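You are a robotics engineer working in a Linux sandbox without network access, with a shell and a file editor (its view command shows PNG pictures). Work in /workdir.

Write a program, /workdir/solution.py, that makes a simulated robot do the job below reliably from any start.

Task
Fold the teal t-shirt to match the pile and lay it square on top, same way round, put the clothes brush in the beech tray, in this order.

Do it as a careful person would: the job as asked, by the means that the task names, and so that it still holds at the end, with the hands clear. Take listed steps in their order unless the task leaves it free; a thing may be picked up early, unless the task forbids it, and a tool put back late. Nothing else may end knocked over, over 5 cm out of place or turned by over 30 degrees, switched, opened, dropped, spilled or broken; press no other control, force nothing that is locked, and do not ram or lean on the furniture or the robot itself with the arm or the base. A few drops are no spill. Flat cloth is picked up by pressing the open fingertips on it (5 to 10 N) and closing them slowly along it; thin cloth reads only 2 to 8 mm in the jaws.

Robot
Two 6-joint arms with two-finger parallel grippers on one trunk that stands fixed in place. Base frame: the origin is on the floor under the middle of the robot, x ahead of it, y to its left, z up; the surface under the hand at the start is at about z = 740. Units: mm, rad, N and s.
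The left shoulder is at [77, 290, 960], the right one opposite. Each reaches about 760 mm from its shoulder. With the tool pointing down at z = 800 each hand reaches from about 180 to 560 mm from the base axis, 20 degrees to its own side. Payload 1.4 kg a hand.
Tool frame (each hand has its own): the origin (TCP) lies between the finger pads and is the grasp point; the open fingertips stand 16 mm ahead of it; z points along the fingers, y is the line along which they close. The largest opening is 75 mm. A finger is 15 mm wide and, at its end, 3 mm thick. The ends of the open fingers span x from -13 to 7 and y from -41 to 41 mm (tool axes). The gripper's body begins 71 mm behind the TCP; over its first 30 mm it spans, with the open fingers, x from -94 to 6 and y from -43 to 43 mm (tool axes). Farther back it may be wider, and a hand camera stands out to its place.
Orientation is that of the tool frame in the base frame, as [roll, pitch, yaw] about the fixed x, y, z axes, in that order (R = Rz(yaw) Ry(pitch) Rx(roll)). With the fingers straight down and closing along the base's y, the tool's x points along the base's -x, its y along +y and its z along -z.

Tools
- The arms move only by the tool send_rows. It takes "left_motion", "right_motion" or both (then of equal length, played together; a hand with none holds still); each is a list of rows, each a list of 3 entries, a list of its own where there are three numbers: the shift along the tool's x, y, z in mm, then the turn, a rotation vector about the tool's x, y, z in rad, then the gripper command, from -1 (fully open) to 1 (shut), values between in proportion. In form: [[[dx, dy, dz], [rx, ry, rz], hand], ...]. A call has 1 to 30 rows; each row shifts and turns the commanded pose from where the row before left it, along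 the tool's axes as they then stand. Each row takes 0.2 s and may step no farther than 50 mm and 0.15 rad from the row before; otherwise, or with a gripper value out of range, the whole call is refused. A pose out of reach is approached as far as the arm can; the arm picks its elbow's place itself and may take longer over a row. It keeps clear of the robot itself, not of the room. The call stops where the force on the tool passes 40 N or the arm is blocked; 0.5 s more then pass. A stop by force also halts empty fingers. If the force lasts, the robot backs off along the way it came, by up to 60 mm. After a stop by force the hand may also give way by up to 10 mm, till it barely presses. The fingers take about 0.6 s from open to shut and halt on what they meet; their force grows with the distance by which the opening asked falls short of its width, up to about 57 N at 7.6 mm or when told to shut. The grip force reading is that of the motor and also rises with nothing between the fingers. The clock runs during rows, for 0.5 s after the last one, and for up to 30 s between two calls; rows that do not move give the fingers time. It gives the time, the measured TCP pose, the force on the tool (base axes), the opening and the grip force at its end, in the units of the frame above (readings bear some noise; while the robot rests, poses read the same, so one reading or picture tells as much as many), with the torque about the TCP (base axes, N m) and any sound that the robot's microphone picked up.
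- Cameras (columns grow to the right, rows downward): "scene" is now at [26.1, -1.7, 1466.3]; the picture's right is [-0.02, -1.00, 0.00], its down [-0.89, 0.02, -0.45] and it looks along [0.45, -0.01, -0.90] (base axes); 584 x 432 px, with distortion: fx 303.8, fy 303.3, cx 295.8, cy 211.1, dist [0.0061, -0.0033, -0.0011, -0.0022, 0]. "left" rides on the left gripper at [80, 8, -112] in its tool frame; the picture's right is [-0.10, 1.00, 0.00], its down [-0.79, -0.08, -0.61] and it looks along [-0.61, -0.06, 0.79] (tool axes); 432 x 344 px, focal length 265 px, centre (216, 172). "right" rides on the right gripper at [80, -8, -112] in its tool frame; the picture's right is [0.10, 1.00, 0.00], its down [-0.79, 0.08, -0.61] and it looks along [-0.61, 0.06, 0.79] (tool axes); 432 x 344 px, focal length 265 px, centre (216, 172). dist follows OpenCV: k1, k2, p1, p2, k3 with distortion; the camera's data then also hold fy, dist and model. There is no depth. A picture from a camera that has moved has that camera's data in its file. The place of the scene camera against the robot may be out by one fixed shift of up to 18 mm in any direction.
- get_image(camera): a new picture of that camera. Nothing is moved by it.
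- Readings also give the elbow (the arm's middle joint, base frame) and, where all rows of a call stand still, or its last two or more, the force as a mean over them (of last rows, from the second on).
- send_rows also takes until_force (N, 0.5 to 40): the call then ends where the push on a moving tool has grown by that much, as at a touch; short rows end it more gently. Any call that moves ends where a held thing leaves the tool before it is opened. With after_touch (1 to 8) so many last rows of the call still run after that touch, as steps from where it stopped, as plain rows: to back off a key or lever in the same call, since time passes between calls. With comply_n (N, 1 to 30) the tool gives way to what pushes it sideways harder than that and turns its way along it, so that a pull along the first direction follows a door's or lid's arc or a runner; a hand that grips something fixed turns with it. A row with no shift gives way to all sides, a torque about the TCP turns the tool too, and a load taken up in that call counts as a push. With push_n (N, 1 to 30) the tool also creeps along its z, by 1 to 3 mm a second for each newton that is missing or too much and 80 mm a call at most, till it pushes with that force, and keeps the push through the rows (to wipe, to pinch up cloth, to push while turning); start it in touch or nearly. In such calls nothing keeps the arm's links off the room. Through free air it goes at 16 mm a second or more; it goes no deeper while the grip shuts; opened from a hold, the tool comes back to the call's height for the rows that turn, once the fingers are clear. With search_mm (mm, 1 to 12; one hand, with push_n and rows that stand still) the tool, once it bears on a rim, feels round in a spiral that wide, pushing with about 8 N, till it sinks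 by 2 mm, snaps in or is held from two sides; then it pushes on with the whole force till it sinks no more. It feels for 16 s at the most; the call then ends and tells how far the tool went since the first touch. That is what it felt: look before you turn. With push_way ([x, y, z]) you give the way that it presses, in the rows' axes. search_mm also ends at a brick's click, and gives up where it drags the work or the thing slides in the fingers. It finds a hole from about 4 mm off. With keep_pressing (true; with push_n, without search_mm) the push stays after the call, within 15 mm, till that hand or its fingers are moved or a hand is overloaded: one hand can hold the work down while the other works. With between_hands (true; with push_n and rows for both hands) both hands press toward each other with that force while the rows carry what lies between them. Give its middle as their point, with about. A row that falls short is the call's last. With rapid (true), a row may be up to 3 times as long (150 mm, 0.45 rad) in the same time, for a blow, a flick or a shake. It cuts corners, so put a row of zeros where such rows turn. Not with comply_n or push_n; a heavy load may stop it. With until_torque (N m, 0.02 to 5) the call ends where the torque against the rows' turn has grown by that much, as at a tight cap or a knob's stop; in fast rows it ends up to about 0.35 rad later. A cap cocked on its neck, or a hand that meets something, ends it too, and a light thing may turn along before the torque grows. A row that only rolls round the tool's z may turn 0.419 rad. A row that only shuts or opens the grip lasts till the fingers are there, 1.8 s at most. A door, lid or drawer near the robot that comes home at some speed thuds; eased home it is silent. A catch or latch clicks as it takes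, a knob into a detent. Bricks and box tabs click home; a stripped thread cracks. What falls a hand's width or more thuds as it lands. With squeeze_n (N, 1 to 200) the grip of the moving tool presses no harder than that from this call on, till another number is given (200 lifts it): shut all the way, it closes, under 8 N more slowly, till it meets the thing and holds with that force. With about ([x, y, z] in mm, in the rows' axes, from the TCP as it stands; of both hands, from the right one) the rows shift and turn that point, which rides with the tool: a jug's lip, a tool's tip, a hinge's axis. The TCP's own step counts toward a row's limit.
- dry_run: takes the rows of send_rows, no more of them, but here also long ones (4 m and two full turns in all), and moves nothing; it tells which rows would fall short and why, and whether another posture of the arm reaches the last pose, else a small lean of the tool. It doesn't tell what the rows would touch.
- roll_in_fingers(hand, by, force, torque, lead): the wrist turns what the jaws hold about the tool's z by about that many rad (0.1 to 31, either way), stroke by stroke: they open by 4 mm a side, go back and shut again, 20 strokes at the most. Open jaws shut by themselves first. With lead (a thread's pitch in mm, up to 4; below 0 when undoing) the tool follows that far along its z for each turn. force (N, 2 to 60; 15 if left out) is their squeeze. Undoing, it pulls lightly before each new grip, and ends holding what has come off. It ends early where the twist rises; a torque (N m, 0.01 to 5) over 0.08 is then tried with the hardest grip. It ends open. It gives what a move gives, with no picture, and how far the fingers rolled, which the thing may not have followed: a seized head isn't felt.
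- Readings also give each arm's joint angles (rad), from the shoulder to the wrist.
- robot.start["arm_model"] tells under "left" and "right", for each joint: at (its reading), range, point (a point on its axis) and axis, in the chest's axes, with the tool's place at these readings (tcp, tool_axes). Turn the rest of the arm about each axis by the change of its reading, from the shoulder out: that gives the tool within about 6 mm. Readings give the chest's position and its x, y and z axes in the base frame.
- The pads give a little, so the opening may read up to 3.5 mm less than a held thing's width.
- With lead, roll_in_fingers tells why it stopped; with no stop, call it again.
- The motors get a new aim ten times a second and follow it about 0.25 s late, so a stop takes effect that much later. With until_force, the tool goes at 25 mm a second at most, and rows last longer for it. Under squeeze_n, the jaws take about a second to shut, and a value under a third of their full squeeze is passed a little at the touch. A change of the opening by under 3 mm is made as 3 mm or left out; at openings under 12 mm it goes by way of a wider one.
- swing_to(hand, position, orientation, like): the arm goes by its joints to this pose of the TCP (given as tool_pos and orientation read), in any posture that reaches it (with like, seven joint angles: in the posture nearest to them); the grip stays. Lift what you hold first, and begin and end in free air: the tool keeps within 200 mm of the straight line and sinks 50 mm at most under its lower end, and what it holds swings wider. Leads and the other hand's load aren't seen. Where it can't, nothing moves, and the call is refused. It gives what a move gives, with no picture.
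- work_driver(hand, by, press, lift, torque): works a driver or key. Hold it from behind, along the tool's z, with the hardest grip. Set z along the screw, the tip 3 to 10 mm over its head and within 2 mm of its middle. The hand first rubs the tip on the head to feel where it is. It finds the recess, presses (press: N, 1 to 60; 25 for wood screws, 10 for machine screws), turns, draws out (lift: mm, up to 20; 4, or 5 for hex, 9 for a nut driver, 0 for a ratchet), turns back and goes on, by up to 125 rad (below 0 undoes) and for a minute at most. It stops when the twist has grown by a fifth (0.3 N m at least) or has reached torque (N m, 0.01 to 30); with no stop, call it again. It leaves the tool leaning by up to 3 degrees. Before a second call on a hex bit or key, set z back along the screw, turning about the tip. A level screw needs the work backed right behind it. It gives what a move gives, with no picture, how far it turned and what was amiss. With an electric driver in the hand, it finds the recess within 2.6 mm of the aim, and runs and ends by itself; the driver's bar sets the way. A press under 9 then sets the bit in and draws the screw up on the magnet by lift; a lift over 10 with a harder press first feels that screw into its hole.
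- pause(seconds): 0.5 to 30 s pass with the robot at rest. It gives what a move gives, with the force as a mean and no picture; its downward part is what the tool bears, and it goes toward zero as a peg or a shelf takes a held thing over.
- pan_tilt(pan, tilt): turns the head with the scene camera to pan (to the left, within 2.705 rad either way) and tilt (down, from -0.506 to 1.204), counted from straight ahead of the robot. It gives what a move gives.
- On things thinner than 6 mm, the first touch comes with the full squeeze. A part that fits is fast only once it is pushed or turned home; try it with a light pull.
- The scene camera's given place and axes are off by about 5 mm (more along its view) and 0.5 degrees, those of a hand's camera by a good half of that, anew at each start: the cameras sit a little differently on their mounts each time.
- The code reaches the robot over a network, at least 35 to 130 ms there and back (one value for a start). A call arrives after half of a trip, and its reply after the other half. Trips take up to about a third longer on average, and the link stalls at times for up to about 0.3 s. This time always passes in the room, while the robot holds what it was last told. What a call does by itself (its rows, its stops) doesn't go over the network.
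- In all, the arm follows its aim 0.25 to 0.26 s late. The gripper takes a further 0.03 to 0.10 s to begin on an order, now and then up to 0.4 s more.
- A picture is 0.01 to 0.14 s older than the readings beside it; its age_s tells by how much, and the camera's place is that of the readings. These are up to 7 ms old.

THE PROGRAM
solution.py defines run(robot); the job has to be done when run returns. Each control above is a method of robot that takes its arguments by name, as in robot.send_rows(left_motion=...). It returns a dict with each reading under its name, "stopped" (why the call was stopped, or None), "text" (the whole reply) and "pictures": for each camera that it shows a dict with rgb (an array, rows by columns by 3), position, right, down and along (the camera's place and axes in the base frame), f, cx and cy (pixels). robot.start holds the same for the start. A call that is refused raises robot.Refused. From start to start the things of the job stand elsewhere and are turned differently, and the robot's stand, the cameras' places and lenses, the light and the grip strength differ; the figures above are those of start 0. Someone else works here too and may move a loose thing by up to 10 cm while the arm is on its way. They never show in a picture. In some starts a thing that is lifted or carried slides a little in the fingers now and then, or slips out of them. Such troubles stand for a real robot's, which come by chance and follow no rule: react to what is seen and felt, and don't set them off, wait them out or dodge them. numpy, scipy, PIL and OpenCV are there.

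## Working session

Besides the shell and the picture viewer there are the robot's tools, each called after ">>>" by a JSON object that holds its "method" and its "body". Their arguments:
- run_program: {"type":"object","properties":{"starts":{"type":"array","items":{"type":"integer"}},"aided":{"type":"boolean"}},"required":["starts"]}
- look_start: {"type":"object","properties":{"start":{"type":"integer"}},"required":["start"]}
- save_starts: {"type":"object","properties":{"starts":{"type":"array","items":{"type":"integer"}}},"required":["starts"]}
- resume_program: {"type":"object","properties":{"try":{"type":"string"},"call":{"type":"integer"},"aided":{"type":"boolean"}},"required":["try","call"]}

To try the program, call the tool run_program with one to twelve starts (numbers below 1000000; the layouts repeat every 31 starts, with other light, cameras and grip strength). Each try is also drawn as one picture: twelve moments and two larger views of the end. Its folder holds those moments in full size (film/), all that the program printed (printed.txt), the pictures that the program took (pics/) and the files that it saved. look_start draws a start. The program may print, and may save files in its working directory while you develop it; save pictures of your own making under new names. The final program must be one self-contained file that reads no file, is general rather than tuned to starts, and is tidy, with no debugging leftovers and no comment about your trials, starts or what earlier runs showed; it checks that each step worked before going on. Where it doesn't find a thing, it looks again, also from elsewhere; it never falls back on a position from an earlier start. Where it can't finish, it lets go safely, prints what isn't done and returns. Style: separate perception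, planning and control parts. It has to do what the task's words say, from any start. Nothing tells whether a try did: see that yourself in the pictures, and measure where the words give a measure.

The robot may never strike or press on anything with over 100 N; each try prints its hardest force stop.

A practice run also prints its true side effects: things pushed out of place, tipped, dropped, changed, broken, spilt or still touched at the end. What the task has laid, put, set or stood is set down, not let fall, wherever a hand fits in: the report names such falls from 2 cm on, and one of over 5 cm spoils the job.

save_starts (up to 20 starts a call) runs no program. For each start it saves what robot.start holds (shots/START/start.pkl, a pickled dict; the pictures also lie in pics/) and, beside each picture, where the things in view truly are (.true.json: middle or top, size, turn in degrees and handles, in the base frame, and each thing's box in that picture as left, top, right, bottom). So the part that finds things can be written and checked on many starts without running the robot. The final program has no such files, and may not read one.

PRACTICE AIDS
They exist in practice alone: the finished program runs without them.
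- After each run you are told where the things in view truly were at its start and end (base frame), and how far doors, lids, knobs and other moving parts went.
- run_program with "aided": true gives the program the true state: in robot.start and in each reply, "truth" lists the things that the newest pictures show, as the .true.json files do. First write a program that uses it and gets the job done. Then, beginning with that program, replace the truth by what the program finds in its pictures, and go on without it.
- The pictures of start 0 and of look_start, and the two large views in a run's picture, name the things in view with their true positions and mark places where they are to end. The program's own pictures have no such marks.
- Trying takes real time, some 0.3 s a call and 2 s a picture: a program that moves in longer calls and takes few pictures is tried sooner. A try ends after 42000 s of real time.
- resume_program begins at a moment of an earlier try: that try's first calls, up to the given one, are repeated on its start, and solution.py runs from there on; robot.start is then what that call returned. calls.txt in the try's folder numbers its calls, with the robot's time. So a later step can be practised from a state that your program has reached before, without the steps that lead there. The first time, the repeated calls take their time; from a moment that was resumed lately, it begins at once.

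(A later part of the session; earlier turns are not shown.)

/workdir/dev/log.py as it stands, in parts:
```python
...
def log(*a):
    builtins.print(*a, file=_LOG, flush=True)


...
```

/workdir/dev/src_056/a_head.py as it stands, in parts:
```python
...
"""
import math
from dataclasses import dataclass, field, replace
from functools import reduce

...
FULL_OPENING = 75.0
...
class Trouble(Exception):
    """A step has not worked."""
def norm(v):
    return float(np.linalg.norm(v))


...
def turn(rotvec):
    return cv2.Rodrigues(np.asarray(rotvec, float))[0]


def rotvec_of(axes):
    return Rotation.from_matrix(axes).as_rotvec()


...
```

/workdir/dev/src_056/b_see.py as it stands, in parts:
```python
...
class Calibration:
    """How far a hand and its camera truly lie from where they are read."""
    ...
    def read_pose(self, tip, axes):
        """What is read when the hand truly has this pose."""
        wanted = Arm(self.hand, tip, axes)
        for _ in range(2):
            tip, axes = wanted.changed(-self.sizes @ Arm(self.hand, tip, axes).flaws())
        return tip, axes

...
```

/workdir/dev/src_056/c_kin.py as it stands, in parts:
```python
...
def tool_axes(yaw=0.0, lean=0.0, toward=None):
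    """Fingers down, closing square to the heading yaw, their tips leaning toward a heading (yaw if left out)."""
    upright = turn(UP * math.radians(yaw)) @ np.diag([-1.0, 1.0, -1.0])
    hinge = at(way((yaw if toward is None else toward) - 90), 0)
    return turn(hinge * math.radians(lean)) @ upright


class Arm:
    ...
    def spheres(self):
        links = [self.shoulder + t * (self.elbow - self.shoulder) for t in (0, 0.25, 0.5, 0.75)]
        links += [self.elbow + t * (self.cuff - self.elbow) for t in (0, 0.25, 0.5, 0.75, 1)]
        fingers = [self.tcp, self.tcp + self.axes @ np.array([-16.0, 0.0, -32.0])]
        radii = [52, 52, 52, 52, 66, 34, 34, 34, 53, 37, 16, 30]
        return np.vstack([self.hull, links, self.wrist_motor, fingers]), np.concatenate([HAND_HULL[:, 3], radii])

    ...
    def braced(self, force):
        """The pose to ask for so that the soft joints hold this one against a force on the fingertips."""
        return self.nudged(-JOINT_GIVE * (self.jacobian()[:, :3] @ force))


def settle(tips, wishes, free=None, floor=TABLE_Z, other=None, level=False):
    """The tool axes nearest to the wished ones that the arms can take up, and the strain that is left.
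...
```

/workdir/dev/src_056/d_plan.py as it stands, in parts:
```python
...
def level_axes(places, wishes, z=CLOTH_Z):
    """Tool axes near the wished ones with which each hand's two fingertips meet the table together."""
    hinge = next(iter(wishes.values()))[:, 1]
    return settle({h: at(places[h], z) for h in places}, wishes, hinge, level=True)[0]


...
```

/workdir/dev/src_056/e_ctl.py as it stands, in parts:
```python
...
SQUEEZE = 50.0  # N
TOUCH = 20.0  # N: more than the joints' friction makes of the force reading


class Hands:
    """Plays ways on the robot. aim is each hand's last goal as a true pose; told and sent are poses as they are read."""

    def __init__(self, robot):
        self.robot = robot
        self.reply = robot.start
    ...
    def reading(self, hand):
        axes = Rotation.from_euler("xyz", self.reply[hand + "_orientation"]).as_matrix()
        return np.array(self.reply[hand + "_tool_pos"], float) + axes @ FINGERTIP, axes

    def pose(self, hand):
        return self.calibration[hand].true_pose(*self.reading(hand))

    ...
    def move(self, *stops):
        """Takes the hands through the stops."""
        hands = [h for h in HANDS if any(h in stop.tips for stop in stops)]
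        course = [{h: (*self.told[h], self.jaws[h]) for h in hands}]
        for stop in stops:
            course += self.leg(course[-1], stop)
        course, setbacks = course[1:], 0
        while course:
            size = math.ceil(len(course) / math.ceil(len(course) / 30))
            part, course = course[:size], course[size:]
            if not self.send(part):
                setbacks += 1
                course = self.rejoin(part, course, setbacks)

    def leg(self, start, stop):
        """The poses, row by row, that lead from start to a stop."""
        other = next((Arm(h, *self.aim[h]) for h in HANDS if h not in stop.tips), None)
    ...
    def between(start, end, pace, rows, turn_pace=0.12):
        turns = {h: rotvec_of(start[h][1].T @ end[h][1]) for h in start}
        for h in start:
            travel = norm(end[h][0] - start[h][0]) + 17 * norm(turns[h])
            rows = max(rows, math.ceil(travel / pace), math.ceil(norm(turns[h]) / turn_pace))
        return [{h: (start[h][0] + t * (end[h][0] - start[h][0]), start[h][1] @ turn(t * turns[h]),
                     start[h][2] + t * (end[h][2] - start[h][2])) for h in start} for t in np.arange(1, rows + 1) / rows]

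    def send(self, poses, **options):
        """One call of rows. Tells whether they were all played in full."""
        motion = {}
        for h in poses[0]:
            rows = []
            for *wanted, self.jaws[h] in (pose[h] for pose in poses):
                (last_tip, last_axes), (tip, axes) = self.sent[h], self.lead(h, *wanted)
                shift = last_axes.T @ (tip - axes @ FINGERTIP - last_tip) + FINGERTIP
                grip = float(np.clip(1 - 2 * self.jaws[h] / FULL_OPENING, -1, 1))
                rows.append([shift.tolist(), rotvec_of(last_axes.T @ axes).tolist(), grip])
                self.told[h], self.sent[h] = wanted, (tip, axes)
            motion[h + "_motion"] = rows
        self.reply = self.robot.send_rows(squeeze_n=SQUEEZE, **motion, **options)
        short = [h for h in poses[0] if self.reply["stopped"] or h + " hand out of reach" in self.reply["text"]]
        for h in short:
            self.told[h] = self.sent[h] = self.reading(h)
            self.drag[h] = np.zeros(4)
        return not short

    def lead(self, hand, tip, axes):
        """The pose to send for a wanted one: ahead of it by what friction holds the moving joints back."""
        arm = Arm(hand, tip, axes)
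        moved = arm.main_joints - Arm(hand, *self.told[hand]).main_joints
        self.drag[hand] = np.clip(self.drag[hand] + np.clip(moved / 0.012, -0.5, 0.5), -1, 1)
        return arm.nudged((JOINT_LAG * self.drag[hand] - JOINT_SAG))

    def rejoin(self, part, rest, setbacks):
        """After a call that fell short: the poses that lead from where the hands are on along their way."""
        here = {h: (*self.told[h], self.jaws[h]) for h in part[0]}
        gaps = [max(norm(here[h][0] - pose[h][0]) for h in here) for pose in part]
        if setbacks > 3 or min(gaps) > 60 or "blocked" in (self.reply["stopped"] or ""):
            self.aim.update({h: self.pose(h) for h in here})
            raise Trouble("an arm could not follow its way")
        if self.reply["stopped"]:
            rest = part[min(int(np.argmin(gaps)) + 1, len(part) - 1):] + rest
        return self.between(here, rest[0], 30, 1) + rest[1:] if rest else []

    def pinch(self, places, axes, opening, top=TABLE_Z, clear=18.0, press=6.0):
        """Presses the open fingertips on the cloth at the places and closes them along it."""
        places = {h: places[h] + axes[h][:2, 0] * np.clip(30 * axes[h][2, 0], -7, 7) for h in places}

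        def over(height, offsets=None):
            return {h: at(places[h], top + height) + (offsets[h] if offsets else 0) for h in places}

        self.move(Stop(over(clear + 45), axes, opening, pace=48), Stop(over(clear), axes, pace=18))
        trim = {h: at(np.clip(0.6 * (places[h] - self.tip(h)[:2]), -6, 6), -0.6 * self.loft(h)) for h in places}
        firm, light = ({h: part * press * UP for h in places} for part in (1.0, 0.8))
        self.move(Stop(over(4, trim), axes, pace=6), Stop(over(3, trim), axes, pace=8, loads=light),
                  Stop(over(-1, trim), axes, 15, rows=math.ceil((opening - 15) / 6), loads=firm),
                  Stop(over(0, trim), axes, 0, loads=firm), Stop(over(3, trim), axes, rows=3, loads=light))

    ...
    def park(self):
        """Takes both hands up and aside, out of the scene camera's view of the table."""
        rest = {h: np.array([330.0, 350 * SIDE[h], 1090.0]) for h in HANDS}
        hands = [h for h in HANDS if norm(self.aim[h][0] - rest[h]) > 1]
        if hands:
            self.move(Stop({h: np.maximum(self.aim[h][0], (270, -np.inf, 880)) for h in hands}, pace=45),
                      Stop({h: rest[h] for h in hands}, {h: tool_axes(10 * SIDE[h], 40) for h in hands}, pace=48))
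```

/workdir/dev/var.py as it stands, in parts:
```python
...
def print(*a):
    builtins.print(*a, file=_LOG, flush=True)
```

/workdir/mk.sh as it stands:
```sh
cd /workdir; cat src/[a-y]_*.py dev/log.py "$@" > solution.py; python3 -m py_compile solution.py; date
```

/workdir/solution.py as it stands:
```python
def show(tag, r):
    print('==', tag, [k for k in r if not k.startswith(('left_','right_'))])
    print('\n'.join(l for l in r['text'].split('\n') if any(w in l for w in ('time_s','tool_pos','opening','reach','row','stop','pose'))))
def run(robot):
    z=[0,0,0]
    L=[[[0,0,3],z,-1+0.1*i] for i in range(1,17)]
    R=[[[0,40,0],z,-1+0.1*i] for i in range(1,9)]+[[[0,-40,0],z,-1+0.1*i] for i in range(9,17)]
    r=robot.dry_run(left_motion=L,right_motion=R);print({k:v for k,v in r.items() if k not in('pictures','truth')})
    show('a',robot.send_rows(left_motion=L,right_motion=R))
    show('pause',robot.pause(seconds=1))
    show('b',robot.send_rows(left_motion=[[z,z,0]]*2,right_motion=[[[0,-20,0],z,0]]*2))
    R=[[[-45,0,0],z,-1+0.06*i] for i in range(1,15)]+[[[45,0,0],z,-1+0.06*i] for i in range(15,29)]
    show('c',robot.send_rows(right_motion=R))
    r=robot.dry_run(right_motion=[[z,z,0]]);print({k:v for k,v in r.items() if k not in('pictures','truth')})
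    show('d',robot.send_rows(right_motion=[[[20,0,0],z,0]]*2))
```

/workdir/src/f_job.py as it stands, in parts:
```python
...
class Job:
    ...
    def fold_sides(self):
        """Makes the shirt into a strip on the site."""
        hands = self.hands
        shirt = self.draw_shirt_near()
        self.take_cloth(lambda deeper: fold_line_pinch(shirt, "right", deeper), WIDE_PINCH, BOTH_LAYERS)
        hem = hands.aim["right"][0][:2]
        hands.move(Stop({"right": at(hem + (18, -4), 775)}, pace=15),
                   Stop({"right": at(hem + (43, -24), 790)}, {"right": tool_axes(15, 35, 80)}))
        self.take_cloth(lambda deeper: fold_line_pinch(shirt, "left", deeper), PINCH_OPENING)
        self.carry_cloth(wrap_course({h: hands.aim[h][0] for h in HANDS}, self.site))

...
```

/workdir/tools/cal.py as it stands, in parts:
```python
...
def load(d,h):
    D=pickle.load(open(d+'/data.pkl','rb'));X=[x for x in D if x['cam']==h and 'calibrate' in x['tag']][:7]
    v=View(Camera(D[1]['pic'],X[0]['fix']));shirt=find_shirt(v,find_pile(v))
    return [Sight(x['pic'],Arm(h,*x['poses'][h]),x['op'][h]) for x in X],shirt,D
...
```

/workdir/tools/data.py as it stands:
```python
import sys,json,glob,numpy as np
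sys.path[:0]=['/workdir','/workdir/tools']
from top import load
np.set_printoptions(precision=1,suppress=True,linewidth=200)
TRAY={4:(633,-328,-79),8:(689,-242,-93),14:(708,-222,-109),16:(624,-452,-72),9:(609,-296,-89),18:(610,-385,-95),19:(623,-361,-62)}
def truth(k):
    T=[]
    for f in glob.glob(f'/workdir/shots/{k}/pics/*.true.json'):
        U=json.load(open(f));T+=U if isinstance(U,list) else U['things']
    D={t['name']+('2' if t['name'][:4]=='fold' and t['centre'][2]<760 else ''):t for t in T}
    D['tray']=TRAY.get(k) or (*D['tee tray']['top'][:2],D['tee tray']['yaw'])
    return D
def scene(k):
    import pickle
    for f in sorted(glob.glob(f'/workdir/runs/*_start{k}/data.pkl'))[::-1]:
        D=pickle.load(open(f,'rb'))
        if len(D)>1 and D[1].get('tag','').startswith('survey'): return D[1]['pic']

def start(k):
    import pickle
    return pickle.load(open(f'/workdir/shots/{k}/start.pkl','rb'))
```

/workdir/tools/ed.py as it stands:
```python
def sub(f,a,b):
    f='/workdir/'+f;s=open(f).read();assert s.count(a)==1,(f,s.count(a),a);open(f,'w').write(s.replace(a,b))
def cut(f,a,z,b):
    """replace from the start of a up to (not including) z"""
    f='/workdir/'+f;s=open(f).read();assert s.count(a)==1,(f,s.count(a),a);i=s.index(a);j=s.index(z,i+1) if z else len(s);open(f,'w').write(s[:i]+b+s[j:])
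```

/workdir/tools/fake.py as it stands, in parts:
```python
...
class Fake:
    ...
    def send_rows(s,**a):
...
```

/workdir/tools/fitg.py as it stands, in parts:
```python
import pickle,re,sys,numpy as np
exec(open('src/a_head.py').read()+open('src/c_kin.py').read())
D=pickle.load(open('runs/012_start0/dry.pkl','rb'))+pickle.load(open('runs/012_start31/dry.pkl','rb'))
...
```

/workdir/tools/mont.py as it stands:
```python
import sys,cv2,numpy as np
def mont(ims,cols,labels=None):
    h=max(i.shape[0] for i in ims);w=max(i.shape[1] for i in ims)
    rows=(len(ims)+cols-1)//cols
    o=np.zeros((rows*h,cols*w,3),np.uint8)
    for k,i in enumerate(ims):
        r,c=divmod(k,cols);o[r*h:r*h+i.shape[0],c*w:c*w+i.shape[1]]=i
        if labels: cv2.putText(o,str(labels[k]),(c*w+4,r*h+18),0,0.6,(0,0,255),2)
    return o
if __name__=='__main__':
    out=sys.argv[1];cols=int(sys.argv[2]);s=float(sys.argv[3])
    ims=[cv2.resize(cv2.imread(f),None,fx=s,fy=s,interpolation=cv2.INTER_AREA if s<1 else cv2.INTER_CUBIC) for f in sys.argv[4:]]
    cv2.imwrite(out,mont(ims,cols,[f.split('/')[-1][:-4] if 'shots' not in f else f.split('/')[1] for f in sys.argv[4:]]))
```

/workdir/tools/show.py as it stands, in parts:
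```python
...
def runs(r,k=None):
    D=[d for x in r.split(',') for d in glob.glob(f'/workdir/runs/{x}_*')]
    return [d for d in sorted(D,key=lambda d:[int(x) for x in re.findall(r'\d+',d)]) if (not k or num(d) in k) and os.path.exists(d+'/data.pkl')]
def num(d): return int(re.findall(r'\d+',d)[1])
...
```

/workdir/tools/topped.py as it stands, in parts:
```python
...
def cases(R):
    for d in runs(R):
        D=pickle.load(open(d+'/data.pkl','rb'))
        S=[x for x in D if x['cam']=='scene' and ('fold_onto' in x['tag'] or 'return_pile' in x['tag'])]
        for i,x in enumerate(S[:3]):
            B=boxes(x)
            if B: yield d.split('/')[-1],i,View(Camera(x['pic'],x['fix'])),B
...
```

>>> {"method": "run_program", "body": {"starts": [0], "aided": true}}

```text
start 0: the program ran to its end; ended at 7 s after 7 calls; force stops 0; side effects: none; picture: runs/058_start0/film.png
truly, at the start (base frame, mm): teal t-shirt middle [384.0, 37.0, 747.0], its own corners (two of the hem, then the upper outer ends) [[220.0, 198.0, 742.0], [202.0, -86.0, 742.0], [418.0, -202.0, 743.0], [496.0, 262.0, 743.0]], the middle of its top edge [573.0, 9.0, 746.0], 67% lying open; clothes brush middle [303.0, 333.0, 756.0], turned 114.0 degrees; tee tray top [519.0, -367.0, 745.0], turned -95.0 degrees; folded teal t-shirt middle [306.0, -395.0, 771.0], turned -91.0 degrees; folded teal t-shirt middle [303.0, -392.0, 750.0], turned -93.0 degrees
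truly, at the end (base frame, mm): teal t-shirt middle [384.0, 37.0, 747.0], its own corners (two of the hem, then the upper outer ends) [[220.0, 198.0, 742.0], [202.0, -86.0, 742.0], [418.0, -202.0, 743.0], [496.0, 262.0, 743.0]], the middle of its top edge [573.0, 9.0, 746.0], 67% lying open; clothes brush middle [303.0, 333.0, 756.0], turned 114.0 degrees; tee tray top [519.0, -367.0, 745.0], turned -95.0 degrees; folded teal t-shirt middle [306.0, -395.0, 771.0], turned -91.0 degrees; folded teal t-shirt middle [303.0, -392.0, 750.0], turned -93.0 degrees
{'stopped': None, 'text': 'right hand would fall short: row 3, 4, 5, 6, 7, 8 (row 3: the arm would meet the other arm; short by 40.0 mm and 0.0 rad; another posture of the arm reaches the last pose)', 'right hand would fall short': 'row 3, 4, 5, 6, 7, 8 (row 3: the arm would meet the other arm; short by 40.0 mm and 0.0 rad; another posture of the arm reaches the last pose)'}
== a ['stopped', 'text', 'time_s', 'right hand out of reach, approached as far as the arm can', "left joints allow a turn about the tool's z of", "right joints allow a turn about the tool's z of", 'chest position', 'chest axes', 'head pan, tilt', 'truth', 'pictures']
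time_s: 1.3
left_tool_pos: [308.4, 126.0, 979.5]
left_opening: 63.9
right_tool_pos: [260.7, -9.7, 1009.1]
right_opening: 63.9
right hand out of reach, approached as far as the arm can: row 3 (row 3: the arm would meet the other arm; short by 40.0 mm and 0.0 rad)
== pause ['stopped', 'text', 'time_s', 'chest position', 'chest axes', 'head pan, tilt', 'truth', 'pictures']
time_s: 2.9
left_tool_pos: [308.2, 125.7, 979.5]
left_opening: 63.9
right_tool_pos: [260.7, -9.6, 1009.1]
right_opening: 63.9
== b ['stopped', 'text', 'time_s', "left joints allow a turn about the tool's z of", "right joints allow a turn about the tool's z of", 'chest position', 'chest axes', 'head pan, tilt', 'truth', 'pictures']
time_s: 3.9
left_tool_pos: [308.1, 125.5, 979.5]
left_opening: 38.1
right_tool_pos: [258.0, -47.1, 1005.8]
right_opening: 38.1
== c ['stopped', 'text', 'time_s', 'right hand out of reach, approached as far as the arm can', "right joints allow a turn about the tool's z of", 'chest position', 'chest axes', 'head pan, tilt', 'truth', 'pictures']
time_s: 5.4
left_tool_pos: [308.1, 125.6, 979.5]
left_opening: 38.1
right_tool_pos: [312.2, -49.1, 1008.3]
right_opening: 70.4
right hand out of reach, approached as far as the arm can: row 2 (row 2: joint 4 at its end (1 is at the shoulder); short by 36.0 mm and 0.0 rad)
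{'stopped': None, 'text': 'every row is in reach', 'every row is in reach': ''}
== d ['stopped', 'text', 'time_s', "right joints allow a turn about the tool's z of", 'chest position', 'chest axes', 'head pan, tilt', 'truth', 'pictures']
time_s: 6.5
left_tool_pos: [308.1, 125.6, 979.5]
left_opening: 38.1
right_tool_pos: [275.8, -49.3, 1002.3]
right_opening: 37.4
```

```bash
cd /workdir; sh mk.sh; cat > tools/gap.py <<'E'
"""gap.py RUNS: model gap between the arms at the shoulder pinch (commanded poses)"""
import sys;sys.path.insert(0,'/workdir/tools')
from show import *
import solution
solution.log=lambda *a:None
out=[]
for d in runs(sys.argv[1]):
    D=pickle.load(open(d+'/data.pkl','rb'));L=open(d+'/log.txt').read()
    x=next(y for y in D if y['cam']=='left' and 'fold_sides' in y['tag'])
    cal=Calibration('left');cal.mount,cal.sizes=x['cal']['left']
    P=np.array(re.findall(r'PINCH left \[(.*?)\]',L)[0].split(),float)
    H=np.array(re.findall(r'PINCH right \[(.*?)\]',L)[0].split(),float)
    ax=level_axes({'left':P},{'left':tool_axes(0)})['left']
    t,a=cal.read_pose(at(P,739),ax);a=settle({'left':t},{'left':a},None,730)[0]['left']
    A=Arm('left',*Arm('left',t,a).braced(6.5*UP));B=Arm('right',*x['poses']['right'])
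    (a,ra),(b,rb)=A.spheres(),B.spheres();G=np.linalg.norm(a[:,None]-b,axis=2)-rb-ra[:,None];i,j=np.unravel_index(G.argmin(),G.shape)
    out.append((G.min(),num(d),num(d)%31,i,j,P,H,A.tip.round(),a[i].round(),b[j].round()))
for o in sorted(out,key=lambda o:o[0])[:22]: print(round(o[0]),*o[1:])
print(np.round(sorted(o[0] for o in out)))
E
OMP_NUM_THREADS=1 python3 tools/gap.py 044,047,048,049,053,056,057
```

```text
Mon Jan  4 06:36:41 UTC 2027
-3 72 10 13 18 [558. 207.] [215. 222.] [548. 206. 717.] [ 333.  249. 1016.] [364. 173. 959.]
-2 227 10 13 18 [559. 209.] [220. 223.] [547. 208. 716.] [ 333.  250. 1018.] [362. 171. 961.]
1 41 10 13 18 [560. 210.] [219. 222.] [547. 208. 717.] [ 333.  250. 1020.] [361. 170. 961.]
3 103 10 13 18 [559. 210.] [219. 221.] [546. 208. 716.] [ 332.  250. 1022.] [362. 169. 961.]
5 258 10 13 18 [561. 209.] [221. 220.] [547. 208. 717.] [ 332.  251. 1023.] [362. 168. 961.]
28 254 6 15 18 [636.  82.] [300. 125.] [618.  79. 709.] [428. 139. 985.] [390.  48. 989.]
29 223 6 15 18 [637.  82.] [301. 125.] [619.  81. 708.] [428. 140. 985.] [390.  47. 988.]
30 283 4 13 18 [630. 143.] [291. 157.] [603. 146. 707.] [ 328.  216. 1001.] [367.  89. 999.]
31 66 4 13 18 [630. 141.] [289. 158.] [604. 146. 707.] [ 328.  216. 1001.] [366.  88. 998.]
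31 37 6 15 18 [635.  81.] [296. 123.] [617.  80. 710.] [428. 140. 987.] [384.  47. 988.]
31 46 15 0 4 [549.  29.] [213.  39.] [532.  25. 717.] [403.  28. 825.] [359. -16. 838.]
31 252 4 13 18 [631. 144.] [292. 159.] [603. 145. 706.] [ 328.  216. 1000.] [369.  88. 997.]
32 221 4 13 18 [629. 142.] [290. 158.] [603. 146. 707.] [ 328.  217. 1001.] [368.  88. 996.]
33 96 3 15 18 [676. 135.] [332. 148.] [652. 133. 702.] [442. 178. 977.] [427.  75. 983.]
33 11 11 15 18 [691. 180.] [349. 189.] [664. 181. 698.] [452. 212. 972.] [460. 108. 981.]
33 65 3 16 3 [677.  97.] [341. 121.] [655.  99. 699.] [493. 132. 952.] [438. 100. 910.]
34 104 11 15 18 [695. 185.] [354. 195.] [666. 186. 697.] [451. 216. 974.] [461. 112. 984.]
35 97 4 13 18 [629. 142.] [290. 156.] [604. 146. 707.] [ 328.  217. 1001.] [368.  85. 997.]
35 11 11 15 18 [693. 179.] [343. 190.] [666. 180. 697.] [453. 211. 971.] [455. 105. 979.]
37 228 11 15 18 [693. 181.] [349. 188.] [665. 184. 697.] [452. 213. 973.] [461. 106. 979.]
37 135 11 15 18 [691. 179.] [350. 187.] [663. 180. 698.] [451. 211. 974.] [459. 104. 980.]
37 65 3 16 3 [677.  97.] [337. 120.] [655. 100. 699.] [491. 134. 952.] [434.  97. 912.]
[-3. -2.  1.  3.  5. 28. 29. 30. 31. 31. 31. 31. 32. 33. 33. 33. 34. 35. 35. 37. 37. 37. 37. 38. 38. 39. 39. 41. 41. 45. 46. 46. 46. 47. 47. 47. 47. 47. 49. 51. 51. 52. 52. 52. 53. 53. 53. 53. 54.
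 54. 54. 55. 57. 58. 59. 59. 59. 60. 60. 60. 60. 61. 61. 62. 62. 63. 64. 64. 65. 66. 68. 68. 68. 71. 73. 73. 74. 74.]
```

```bash
cd /workdir && cat > tools/mkprobe.py <<'E'
import sys;sys.path.insert(0,'/workdir/tools')
from show import *
import solution
solution.log=lambda *a:None
out={}
for d in runs('047,048,053,056,057'):
    D=pickle.load(open(d+'/data.pkl','rb'));L=open(d+'/log.txt').read()
    x=next(y for y in D if y['cam']=='left' and 'fold_sides' in y['tag'])
    P=np.array(re.findall(r'PINCH left \[(.*?)\]',L)[0].split(),float)
    H=np.array(re.findall(r'PINCH right \[(.*?)\]',L)[0].split(),float)
    out[num(d)%31]=(num(d),P.tolist(),H.tolist(),x['cal']['left'][1].round(3).tolist(),x['cal']['right'][1].round(3).tolist())
open('/workdir/dev/cases.py','w').write('\nCASES='+repr([out[k] for k in sorted(out)])+'\n')
E
OMP_NUM_THREADS=1 python3 tools/mkprobe.py; cat > dev/e35.py <<'E'

import re
def rows_of(poses):
    out=[]
    for (p,R),(q,S) in zip(poses,poses[1:]):
        out.append([(R.T@(q-S@FINGERTIP-p)+FINGERTIP).tolist(),rotvec_of(R.T@S).tolist(),0.9])
    return out
def run(robot):
    hands=Hands(robot);hands.park()
    for k,P,H,sl,sr in CASES:
        P,H=np.array(P),np.array(H);hands.calibration['left'].sizes=np.array(sl);hands.calibration['right'].sizes=np.array(sr)
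        ax=level_axes({'left':P},{'left':tool_axes(0)})['left']
        t,a=hands.calibration['left'].read_pose(at(P,737),ax);a=settle({'left':t},{'left':a},None,730)[0]['left']
        low=Arm('left',t,a).braced(6.5*UP)
        res=[]
        for yaw,lean,tw in ((15,35,80),(15,45,80),(15,55,80),(15,45,60),(15,45,100)):
            w=at(H+(43,-24),790);b=settle({'right':w},{'right':tool_axes(yaw,lean,tw)})[0]['right']
            w,b=hands.calibration['right'].read_pose(w,b)
            R=[hands.sent['right']]*3+[(w+(0,-120,30),b)]+[(w+(0,y,0),b) for y in range(-20,101,5)]
            Lp=[hands.sent['left'],(t+60*UP,a)]+[low]*(len(R)-2)
            txt=robot.dry_run(left_motion=rows_of(Lp),right_motion=rows_of(R))['text']
            m=re.findall(r'\(row (\d+): ([^;]*)',txt)
            res.append(','.join(f"{(int(n)-4)*5-20}{'' if 'other arm' in why else ' '+why[-12:]}" for n,why in m) or 'free')
        print(k,k%31,res)
E
sh mk.sh dev/cases.py dev/e35.py
```

```text
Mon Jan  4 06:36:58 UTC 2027
```

>>> {"method": "run_program", "body": {"starts": [0], "aided": true}}

```text
start 0: the program ran to its end; ended at 13 s after 101 calls; force stops 0; side effects: none; picture: runs/059_start0/film.png
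truly, at the start (base frame, mm): teal t-shirt middle [384.0, 37.0, 747.0], its own corners (two of the hem, then the upper outer ends) [[220.0, 198.0, 742.0], [202.0, -86.0, 742.0], [418.0, -202.0, 743.0], [496.0, 262.0, 743.0]], the middle of its top edge [573.0, 9.0, 746.0], 67% lying open; clothes brush middle [303.0, 333.0, 756.0], turned 114.0 degrees; tee tray top [519.0, -367.0, 745.0], turned -95.0 degrees; folded teal t-shirt middle [306.0, -395.0, 771.0], turned -91.0 degrees; folded teal t-shirt middle [303.0, -392.0, 750.0], turned -93.0 degrees
truly, at the end (base frame, mm): teal t-shirt middle [384.0, 37.0, 747.0], its own corners (two of the hem, then the upper outer ends) [[220.0, 198.0, 742.0], [202.0, -86.0, 742.0], [418.0, -202.0, 743.0], [496.0, 262.0, 743.0]], the middle of its top edge [573.0, 9.0, 746.0], 67% lying open; clothes brush middle [303.0, 333.0, 756.0], turned 114.0 degrees; tee tray top [519.0, -367.0, 745.0], turned -95.0 degrees; folded teal t-shirt middle [306.0, -395.0, 771.0], turned -91.0 degrees; folded teal t-shirt middle [303.0, -392.0, 750.0], turned -93.0 degrees; beech tray middle [519.0, -367.0, 752.0], turned -95.0 degrees; wheel knob middle [420.0, 530.0, 749.0], turned -90.0 degrees; yellow slider middle [422.0, 602.0, 757.0], turned -102.0 degrees
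124 0 ['50', '95', 'free', '70', '100']
280 1 ['70', 'free', 'free', '90', 'free']
250 2 ['40', '85', 'free', '70', 'free']
220 3 ['55', '100', 'free', '55', '65']
283 4 ['5', '40', '95', '45', '75']
284 5 ['40', '85', 'free', '75', 'free']
254 6 ['45', '80', 'free', '55', '60']
69 7 ['35', '75', 'free', '65', 'free']
256 8 ['75', '100', 'free', '60', '95']
288 9 ['100', 'free', 'free', 'free', 'free']
258 10 ['20', '55', '95', '35', '60']
228 11 ['35', '75', 'free', '40', '50']
291 12 ['45', '85', 'free', '75', 'free']
292 13 ['40', '85', 'free', '80', 'free']
231 14 ['45', '75', 'free', '65', '95']
46 15 ['100', 'free', 'free', 'free', 'free']
264 16 ['65', '100', 'free', '75', '70']
234 17 ['70', 'free', 'free', '90', 'free']
297 18 ['free', 'free', 'free', 'free', 'free']
267 19 ['90', 'free', 'free', 'free', '80']
```

```bash
cd /workdir; python3 - <<'E'
import sys;sys.path.insert(0,'tools')
from ed import *
sub('src/f_job.py','{"right": tool_axes(15, 35, 80)}))','{"right": tool_axes(15, 50, 80)}))  # leans out of the left arm\'s way')
sub('src/a_head.py','import math\n','import math\nimport re\n')
sub('src/e_ctl.py','''        course, setbacks = course[1:], 0
        while course:
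            size = math.ceil(len(course) / math.ceil(len(course) / 30))
            part, course = course[:size], course[size:]
            if not self.send(part):
                setbacks += 1
                course = self.rejoin(part, course, setbacks)
''','''        course, setbacks = course[1:], 0
        while course:
            size = math.ceil(len(course) / math.ceil(len(course) / 30))
            halt = self.send(course[:size])
            if halt is None:
                course = course[size:]
            else:
                setbacks += 4 if self.reply["stopped"] else 1
                course = self.rejoin(course[halt:], setbacks)
''')
cut('src/e_ctl.py','    def send(self, poses, **options):','    def lead(self, hand','''    def send(self, poses, **options):
        """One call of rows. Gives the index of the pose that it fell short of, or None if all were played."""
        motion, states = {}, {}
        for h in poses[0]:
            rows, states[h] = [], [(self.told[h], self.sent[h], self.drag[h])]
            for *wanted, self.jaws[h] in (pose[h] for pose in poses):
                (last_tip, last_axes), (tip, axes) = self.sent[h], self.lead(h, *wanted)
                shift = last_axes.T @ (tip - axes @ FINGERTIP - last_tip) + FINGERTIP
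                grip = float(np.clip(1 - 2 * self.jaws[h] / FULL_OPENING, -1, 1))
                rows.append([shift.tolist(), rotvec_of(last_axes.T @ axes).tolist(), grip])
                self.told[h], self.sent[h] = wanted, (tip, axes)
                states[h].append((self.told[h], self.sent[h], self.drag[h]))
            motion[h + "_motion"] = rows
        self.reply = self.robot.send_rows(squeeze_n=SQUEEZE, **motion, **options)
        return self.note_stop(poses) if self.reply["stopped"] else self.note_shortfall(poses, states)

    def note_stop(self, poses):
        """After a stop the robot goes on from where the hands are read."""
        for h in poses[0]:
            self.told[h] = self.sent[h] = self.reading(h)
            self.drag[h] = np.zeros(4)
        return int(np.argmin([max(norm(self.told[h][0] - pose[h][0]) for h in pose) for pose in poses]))

    def note_shortfall(self, poses, states):
        """A row that is out of reach ends its call, and the robot goes on from as far along that row as it came."""
        shortfalls = {h: (int(row), float(shift), float(angle)) for h, row, shift, angle in SHORTFALL.findall(self.reply["text"])}
        if not shortfalls:
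            return None
        row = min(shortfalls.values())[0]
        for h in poses[0]:
            (told, sent, _), (next_told, next_sent, self.drag[h]) = states[h][row - 1:row + 1]
            _, shift, angle = shortfalls.get(h, (row, 0, 0))
            length = norm(next_sent[0] - sent[0]) + 100 * norm(rotvec_of(sent[1].T @ next_sent[1]))
            share = max(1 - (shift + 100 * angle) / max(length, 0.1), 0)
            self.told[h], self.sent[h], self.jaws[h] = blend(told, next_told, share), blend(sent, next_sent, share), poses[row - 1][h][2]
        return row - 1

''')
cut('src/e_ctl.py','    def rejoin(self','    def pinch(self','''    def rejoin(self, course, setbacks):
        """After a call that fell short of the first of these poses: the way on along them from where the hands are."""
        here = {h: (*self.told[h], self.jaws[h]) for h in course[0]}
        gap = max(norm(here[h][0] - course[0][h][0]) for h in here)
        if setbacks > 12 or gap > 60 or "blocked" in (self.reply["stopped"] or ""):
            self.aim.update({h: self.pose(h) for h in here})
            raise Trouble("an arm could not follow its way")
        rest = course[1:] or (course if self.reply["stopped"] else [])
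        return self.between(here, rest[0], 42, 1, 0.13) + rest[1:] if rest else []

''')
sub('src/e_ctl.py','''        return [{h: (start[h][0] + t * (end[h][0] - start[h][0]), start[h][1] @ turn(t * turns[h]),
                     start[h][2] + t * (end[h][2] - start[h][2])) for h in start} for t in np.arange(1, rows + 1) / rows]
''','''        return [{h: (*blend(start[h], end[h], t), start[h][2] + t * (end[h][2] - start[h][2])) for h in start} for t in np.arange(1, rows + 1) / rows]
''')
sub('src/e_ctl.py','''        turns = {h: rotvec_of(start[h][1].T @ end[h][1]) for h in start}
        for h in start:
            travel = norm(end[h][0] - start[h][0]) + 17 * norm(turns[h])
            rows = max(rows, math.ceil(travel / pace), math.ceil(norm(turns[h]) / turn_pace))
''','''        for h in start:
            angle = norm(rotvec_of(start[h][1].T @ end[h][1]))
            rows = max(rows, math.ceil((norm(end[h][0] - start[h][0]) + 17 * angle) / pace), math.ceil(angle / turn_pace))
''')
sub('src/e_ctl.py','''makes of the force reading
''','''makes of the force reading
SHORTFALL = re.compile(r"(left|right) hand out of reach.*?\\(row (\\d+):.*?short by ([\\d.]+) mm and ([\\d.]+) rad")


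def blend(start, end, share):
    """The fingertip place and tool axes at a share of the way from one pose to another."""
    return start[0] + share * (end[0] - start[0]), start[1] @ turn(share * rotvec_of(start[1].T @ end[1]))
''')
E
cat tools/ed.py; sh mk.sh; cat tools/skim.py
```

```text
def sub(f,a,b):
    f='/workdir/'+f;s=open(f).read();assert s.count(a)==1,(f,s.count(a),a);open(f,'w').write(s.replace(a,b))
def cut(f,a,z,b):
    """replace from the start of a up to (not including) z"""
    f='/workdir/'+f;s=open(f).read();assert s.count(a)==1,(f,s.count(a),a);i=s.index(a);j=s.index(z,i+1) if z else len(s);open(f,'w').write(s[:i]+b+s[j:])
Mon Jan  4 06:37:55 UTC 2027
"""skim.py RUNS [starts]: per low move: touch height, heights of the groups (upward force), shear of bottom box against top after it"""
import sys;sys.path.insert(0,'/workdir/tools')
from show import *
for d in runs(sys.argv[1],[int(k) for k in sys.argv[2:]]):
    L=open(d+'/log.txt').read();Z={};out=[]
    for blk in L.split('\n#'):
        head=blk.split('\n')[0]
        if not re.search('fetch_pile|return_pile',head): continue
        for h,p,f in re.findall(r'    (\w) tip=\[(.*?)\] .*F=\[(.*?)\]',blk):
            z=float(p.split()[2]);f=float(f.split()[2])
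            if z<765: Z.setdefault(h,[]).append(('[%.0f]' if 'feel' in head else '%.0f'+'*'*(f>4))%(z-740))
        T=[Box(np.array(eval(c)[:2]),float(y),0) for c,y in re.findall(r'truth folded +(\[.*\]) (\S+)',blk)]
        if 'pic scene' in head and Z:
            out.append(' '.join(h+':'+' '.join(z[1:]) for h,z in Z.items())+(' => %.0f %.0f %.0f'%(*T[0].local(T[1].middle),wrap(T[1].heading-T[0].heading)) if len(T)==2 else ''));Z={}
    print(num(d),' | '.join(out))
```

>>> {"method": "save_starts", "body": {"starts": [1023,1024,1025,1026,1027,1028,1029,1030,1031,1032,1033,1034,1035,1036,1037,1038,1039,1040,1041,1042]}}

```text
shots/1023: start.pkl, pics/000_scene.true.json, pics/000_right.true.json, pics/000_left.true.json
shots/1024: start.pkl, pics/000_scene.true.json, pics/000_right.true.json, pics/000_left.true.json
shots/1025: start.pkl, pics/000_scene.true.json, pics/000_right.true.json, pics/000_left.true.json
shots/1026: start.pkl, pics/000_scene.true.json, pics/000_right.true.json, pics/000_left.true.json
shots/1027: start.pkl, pics/000_scene.true.json, pics/000_right.true.json, pics/000_left.true.json
shots/1028: start.pkl, pics/000_scene.true.json, pics/000_right.true.json, pics/000_left.true.json
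shots/1029: start.pkl, pics/000_scene.true.json, pics/000_right.true.json, pics/000_left.true.json
shots/1030: start.pkl, pics/000_scene.true.json, pics/000_right.true.json, pics/000_left.true.json
shots/1031: start.pkl, pics/000_scene.true.json, pics/000_right.true.json, pics/000_left.true.json
shots/1032: start.pkl, pics/000_scene.true.json, pics/000_right.true.json, pics/000_left.true.json
shots/1033: start.pkl, pics/000_scene.true.json, pics/000_right.true.json, pics/000_left.true.json
shots/1034: start.pkl, pics/000_scene.true.json, pics/000_right.true.json, pics/000_left.true.json
shots/1035: start.pkl, pics/000_scene.true.json, pics/000_right.true.json, pics/000_left.true.json
shots/1036: start.pkl, pics/000_scene.true.json, pics/000_right.true.json, pics/000_left.true.json
shots/1037: start.pkl, pics/000_scene.true.json, pics/000_right.true.json, pics/000_left.true.json
shots/1038: start.pkl, pics/000_scene.true.json, pics/000_right.true.json, pics/000_left.true.json
shots/1039: start.pkl, pics/000_scene.true.json, pics/000_right.true.json, pics/000_left.true.json
shots/1040: start.pkl, pics/000_scene.true.json, pics/000_right.true.json, pics/000_left.true.json
shots/1041: start.pkl, pics/000_scene.true.json, pics/000_right.true.json, pics/000_left.true.json
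shots/1042: start.pkl, pics/000_scene.true.json, pics/000_right.true.json, pics/000_left.true.json
```

>>> {"method": "save_starts", "body": {"starts": [1054,1055,1056,1057,1058,1059,1060,1061,1062,1063,1064,1065,1066,1067,1068,1069,1070,1071,1072,1073]}}

```text
shots/1054: start.pkl, pics/000_scene.true.json, pics/000_right.true.json, pics/000_left.true.json
shots/1055: start.pkl, pics/000_scene.true.json, pics/000_right.true.json, pics/000_left.true.json
shots/1056: start.pkl, pics/000_scene.true.json, pics/000_right.true.json, pics/000_left.true.json
shots/1057: start.pkl, pics/000_scene.true.json, pics/000_right.true.json, pics/000_left.true.json
shots/1058: start.pkl, pics/000_scene.true.json, pics/000_right.true.json, pics/000_left.true.json
shots/1059: start.pkl, pics/000_scene.true.json, pics/000_right.true.json, pics/000_left.true.json
shots/1060: start.pkl, pics/000_scene.true.json, pics/000_right.true.json, pics/000_left.true.json
shots/1061: start.pkl, pics/000_scene.true.json, pics/000_right.true.json, pics/000_left.true.json
shots/1062: start.pkl, pics/000_scene.true.json, pics/000_right.true.json, pics/000_left.true.json
shots/1063: start.pkl, pics/000_scene.true.json, pics/000_right.true.json, pics/000_left.true.json
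shots/1064: start.pkl, pics/000_scene.true.json, pics/000_right.true.json, pics/000_left.true.json
shots/1065: start.pkl, pics/000_scene.true.json, pics/000_right.true.json, pics/000_left.true.json
shots/1066: start.pkl, pics/000_scene.true.json, pics/000_right.true.json, pics/000_left.true.json
shots/1067: start.pkl, pics/000_scene.true.json, pics/000_right.true.json, pics/000_left.true.json
shots/1068: start.pkl, pics/000_scene.true.json, pics/000_right.true.json, pics/000_left.true.json
shots/1069: start.pkl, pics/000_scene.true.json, pics/000_right.true.json, pics/000_left.true.json
shots/1070: start.pkl, pics/000_scene.true.json, pics/000_right.true.json, pics/000_left.true.json
shots/1071: start.pkl, pics/000_scene.true.json, pics/000_right.true.json, pics/000_left.true.json
shots/1072: start.pkl, pics/000_scene.true.json, pics/000_right.true.json, pics/000_left.true.json
shots/1073: start.pkl, pics/000_scene.true.json, pics/000_right.true.json, pics/000_left.true.json
```

>>> {"method": "save_starts", "body": {"starts": [1085,1086,1087,1088,1089,1090,1091,1092,1093,1094,1095,1096,1097,1098,1099,1100,1101,1102,1103,1104]}}

```text
shots/1085: start.pkl, pics/000_scene.true.json, pics/000_right.true.json, pics/000_left.true.json
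shots/1086: start.pkl, pics/000_scene.true.json, pics/000_right.true.json, pics/000_left.true.json
shots/1087: start.pkl, pics/000_scene.true.json, pics/000_right.true.json, pics/000_left.true.json
shots/1088: start.pkl, pics/000_scene.true.json, pics/000_right.true.json, pics/000_left.true.json
shots/1089: start.pkl, pics/000_scene.true.json, pics/000_right.true.json, pics/000_left.true.json
shots/1090: start.pkl, pics/000_scene.true.json, pics/000_right.true.json, pics/000_left.true.json
shots/1091: start.pkl, pics/000_scene.true.json, pics/000_right.true.json, pics/000_left.true.json
shots/1092: start.pkl, pics/000_scene.true.json, pics/000_right.true.json, pics/000_left.true.json
shots/1093: start.pkl, pics/000_scene.true.json, pics/000_right.true.json, pics/000_left.true.json
shots/1094: start.pkl, pics/000_scene.true.json, pics/000_right.true.json, pics/000_left.true.json
shots/1095: start.pkl, pics/000_scene.true.json, pics/000_right.true.json, pics/000_left.true.json
shots/1096: start.pkl, pics/000_scene.true.json, pics/000_right.true.json, pics/000_left.true.json
shots/1097: start.pkl, pics/000_scene.true.json, pics/000_right.true.json, pics/000_left.true.json
shots/1098: start.pkl, pics/000_scene.true.json, pics/000_right.true.json, pics/000_left.true.json
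shots/1099: start.pkl, pics/000_scene.true.json, pics/000_right.true.json, pics/000_left.true.json
shots/1100: start.pkl, pics/000_scene.true.json, pics/000_right.true.json, pics/000_left.true.json
shots/1101: start.pkl, pics/000_scene.true.json, pics/000_right.true.json, pics/000_left.true.json
shots/1102: start.pkl, pics/000_scene.true.json, pics/000_right.true.json, pics/000_left.true.json
shots/1103: start.pkl, pics/000_scene.true.json, pics/000_right.true.json, pics/000_left.true.json
shots/1104: start.pkl, pics/000_scene.true.json, pics/000_right.true.json, pics/000_left.true.json
```

>>> {"method": "save_starts", "body": {"starts": [1116,1117,1118,1119,1120,1121,1122,1123,1124,1125,1126,1127,1128,1129,1130,1131,1132,1133,1134,1135]}}

```text
shots/1116: start.pkl, pics/000_scene.true.json, pics/000_right.true.json, pics/000_left.true.json
shots/1117: start.pkl, pics/000_scene.true.json, pics/000_right.true.json, pics/000_left.true.json
shots/1118: start.pkl, pics/000_scene.true.json, pics/000_right.true.json, pics/000_left.true.json
shots/1119: start.pkl, pics/000_scene.true.json, pics/000_right.true.json, pics/000_left.true.json
shots/1120: start.pkl, pics/000_scene.true.json, pics/000_right.true.json, pics/000_left.true.json
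shots/1121: start.pkl, pics/000_scene.true.json, pics/000_right.true.json, pics/000_left.true.json
shots/1122: start.pkl, pics/000_scene.true.json, pics/000_right.true.json, pics/000_left.true.json
shots/1123: start.pkl, pics/000_scene.true.json, pics/000_right.true.json, pics/000_left.true.json
shots/1124: start.pkl, pics/000_scene.true.json, pics/000_right.true.json, pics/000_left.true.json
shots/1125: start.pkl, pics/000_scene.true.json, pics/000_right.true.json, pics/000_left.true.json
shots/1126: start.pkl, pics/000_scene.true.json, pics/000_right.true.json, pics/000_left.true.json
shots/1127: start.pkl, pics/000_scene.true.json, pics/000_right.true.json, pics/000_left.true.json
shots/1128: start.pkl, pics/000_scene.true.json, pics/000_right.true.json, pics/000_left.true.json
shots/1129: start.pkl, pics/000_scene.true.json, pics/000_right.true.json, pics/000_left.true.json
shots/1130: start.pkl, pics/000_scene.true.json, pics/000_right.true.json, pics/000_left.true.json
shots/1131: start.pkl, pics/000_scene.true.json, pics/000_right.true.json, pics/000_left.true.json
shots/1132: start.pkl, pics/000_scene.true.json, pics/000_right.true.json, pics/000_left.true.json
shots/1133: start.pkl, pics/000_scene.true.json, pics/000_right.true.json, pics/000_left.true.json
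shots/1134: start.pkl, pics/000_scene.true.json, pics/000_right.true.json, pics/000_left.true.json
shots/1135: start.pkl, pics/000_scene.true.json, pics/000_right.true.json, pics/000_left.true.json
```

>>> {"method": "save_starts", "body": {"starts": [1147,1148,1149,1150,1151,1152,1153,1154,1155,1156,1157,1158,1159,1160,1161,1162,1163,1164,1165,1166]}}

```text
shots/1147: start.pkl, pics/000_scene.true.json, pics/000_right.true.json, pics/000_left.true.json
shots/1148: start.pkl, pics/000_scene.true.json, pics/000_right.true.json, pics/000_left.true.json
shots/1149: start.pkl, pics/000_scene.true.json, pics/000_right.true.json, pics/000_left.true.json
shots/1150: start.pkl, pics/000_scene.true.json, pics/000_right.true.json, pics/000_left.true.json
shots/1151: start.pkl, pics/000_scene.true.json, pics/000_right.true.json, pics/000_left.true.json
shots/1152: start.pkl, pics/000_scene.true.json, pics/000_right.true.json, pics/000_left.true.json
shots/1153: start.pkl, pics/000_scene.true.json, pics/000_right.true.json, pics/000_left.true.json
shots/1154: start.pkl, pics/000_scene.true.json, pics/000_right.true.json, pics/000_left.true.json
shots/1155: start.pkl, pics/000_scene.true.json, pics/000_right.true.json, pics/000_left.true.json
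shots/1156: start.pkl, pics/000_scene.true.json, pics/000_right.true.json, pics/000_left.true.json
shots/1157: start.pkl, pics/000_scene.true.json, pics/000_right.true.json, pics/000_left.true.json
shots/1158: start.pkl, pics/000_scene.true.json, pics/000_right.true.json, pics/000_left.true.json
shots/1159: start.pkl, pics/000_scene.true.json, pics/000_right.true.json, pics/000_left.true.json
shots/1160: start.pkl, pics/000_scene.true.json, pics/000_right.true.json, pics/000_left.true.json
shots/1161: start.pkl, pics/000_scene.true.json, pics/000_right.true.json, pics/000_left.true.json
shots/1162: start.pkl, pics/000_scene.true.json, pics/000_right.true.json, pics/000_left.true.json
shots/1163: start.pkl, pics/000_scene.true.json, pics/000_right.true.json, pics/000_left.true.json
shots/1164: start.pkl, pics/000_scene.true.json, pics/000_right.true.json, pics/000_left.true.json
shots/1165: start.pkl, pics/000_scene.true.json, pics/000_right.true.json, pics/000_left.true.json
shots/1166: start.pkl, pics/000_scene.true.json, pics/000_right.true.json, pics/000_left.true.json
```

```bash
cd /workdir && cat tools/data.py | head -30; python3 - <<'E'
import sys,glob,cv2,numpy as np
sys.path.insert(0,'tools')
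from mont import mont
K=sorted(int(d.split('/')[1]) for d in glob.glob('shots/1???'))
ims=[cv2.resize(cv2.imread(f'shots/{k}/pics/000_scene.png')[40:260,40:560],None,fx=.36,fy=.36,interpolation=cv2.INTER_AREA) for k in K]
cv2.imwrite('v/a.png',mont(ims,10,K))
E
```

```text
import sys,json,glob,numpy as np
sys.path[:0]=['/workdir','/workdir/tools']
from top import load
np.set_printoptions(precision=1,suppress=True,linewidth=200)
TRAY={4:(633,-328,-79),8:(689,-242,-93),14:(708,-222,-109),16:(624,-452,-72),9:(609,-296,-89),18:(610,-385,-95),19:(623,-361,-62)}
def truth(k):
    T=[]
    for f in glob.glob(f'/workdir/shots/{k}/pics/*.true.json'):
        U=json.load(open(f));T+=U if isinstance(U,list) else U['things']
    D={t['name']+('2' if t['name'][:4]=='fold' and t['centre'][2]<760 else ''):t for t in T}
    D['tray']=TRAY.get(k) or (*D['tee tray']['top'][:2],D['tee tray']['yaw'])
    return D
def scene(k):
    import pickle
    for f in sorted(glob.glob(f'/workdir/runs/*_start{k}/data.pkl'))[::-1]:
        D=pickle.load(open(f,'rb'))
        if len(D)>1 and D[1].get('tag','').startswith('survey'): return D[1]['pic']

def start(k):
    import pickle
    return pickle.load(open(f'/workdir/shots/{k}/start.pkl','rb'))
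```

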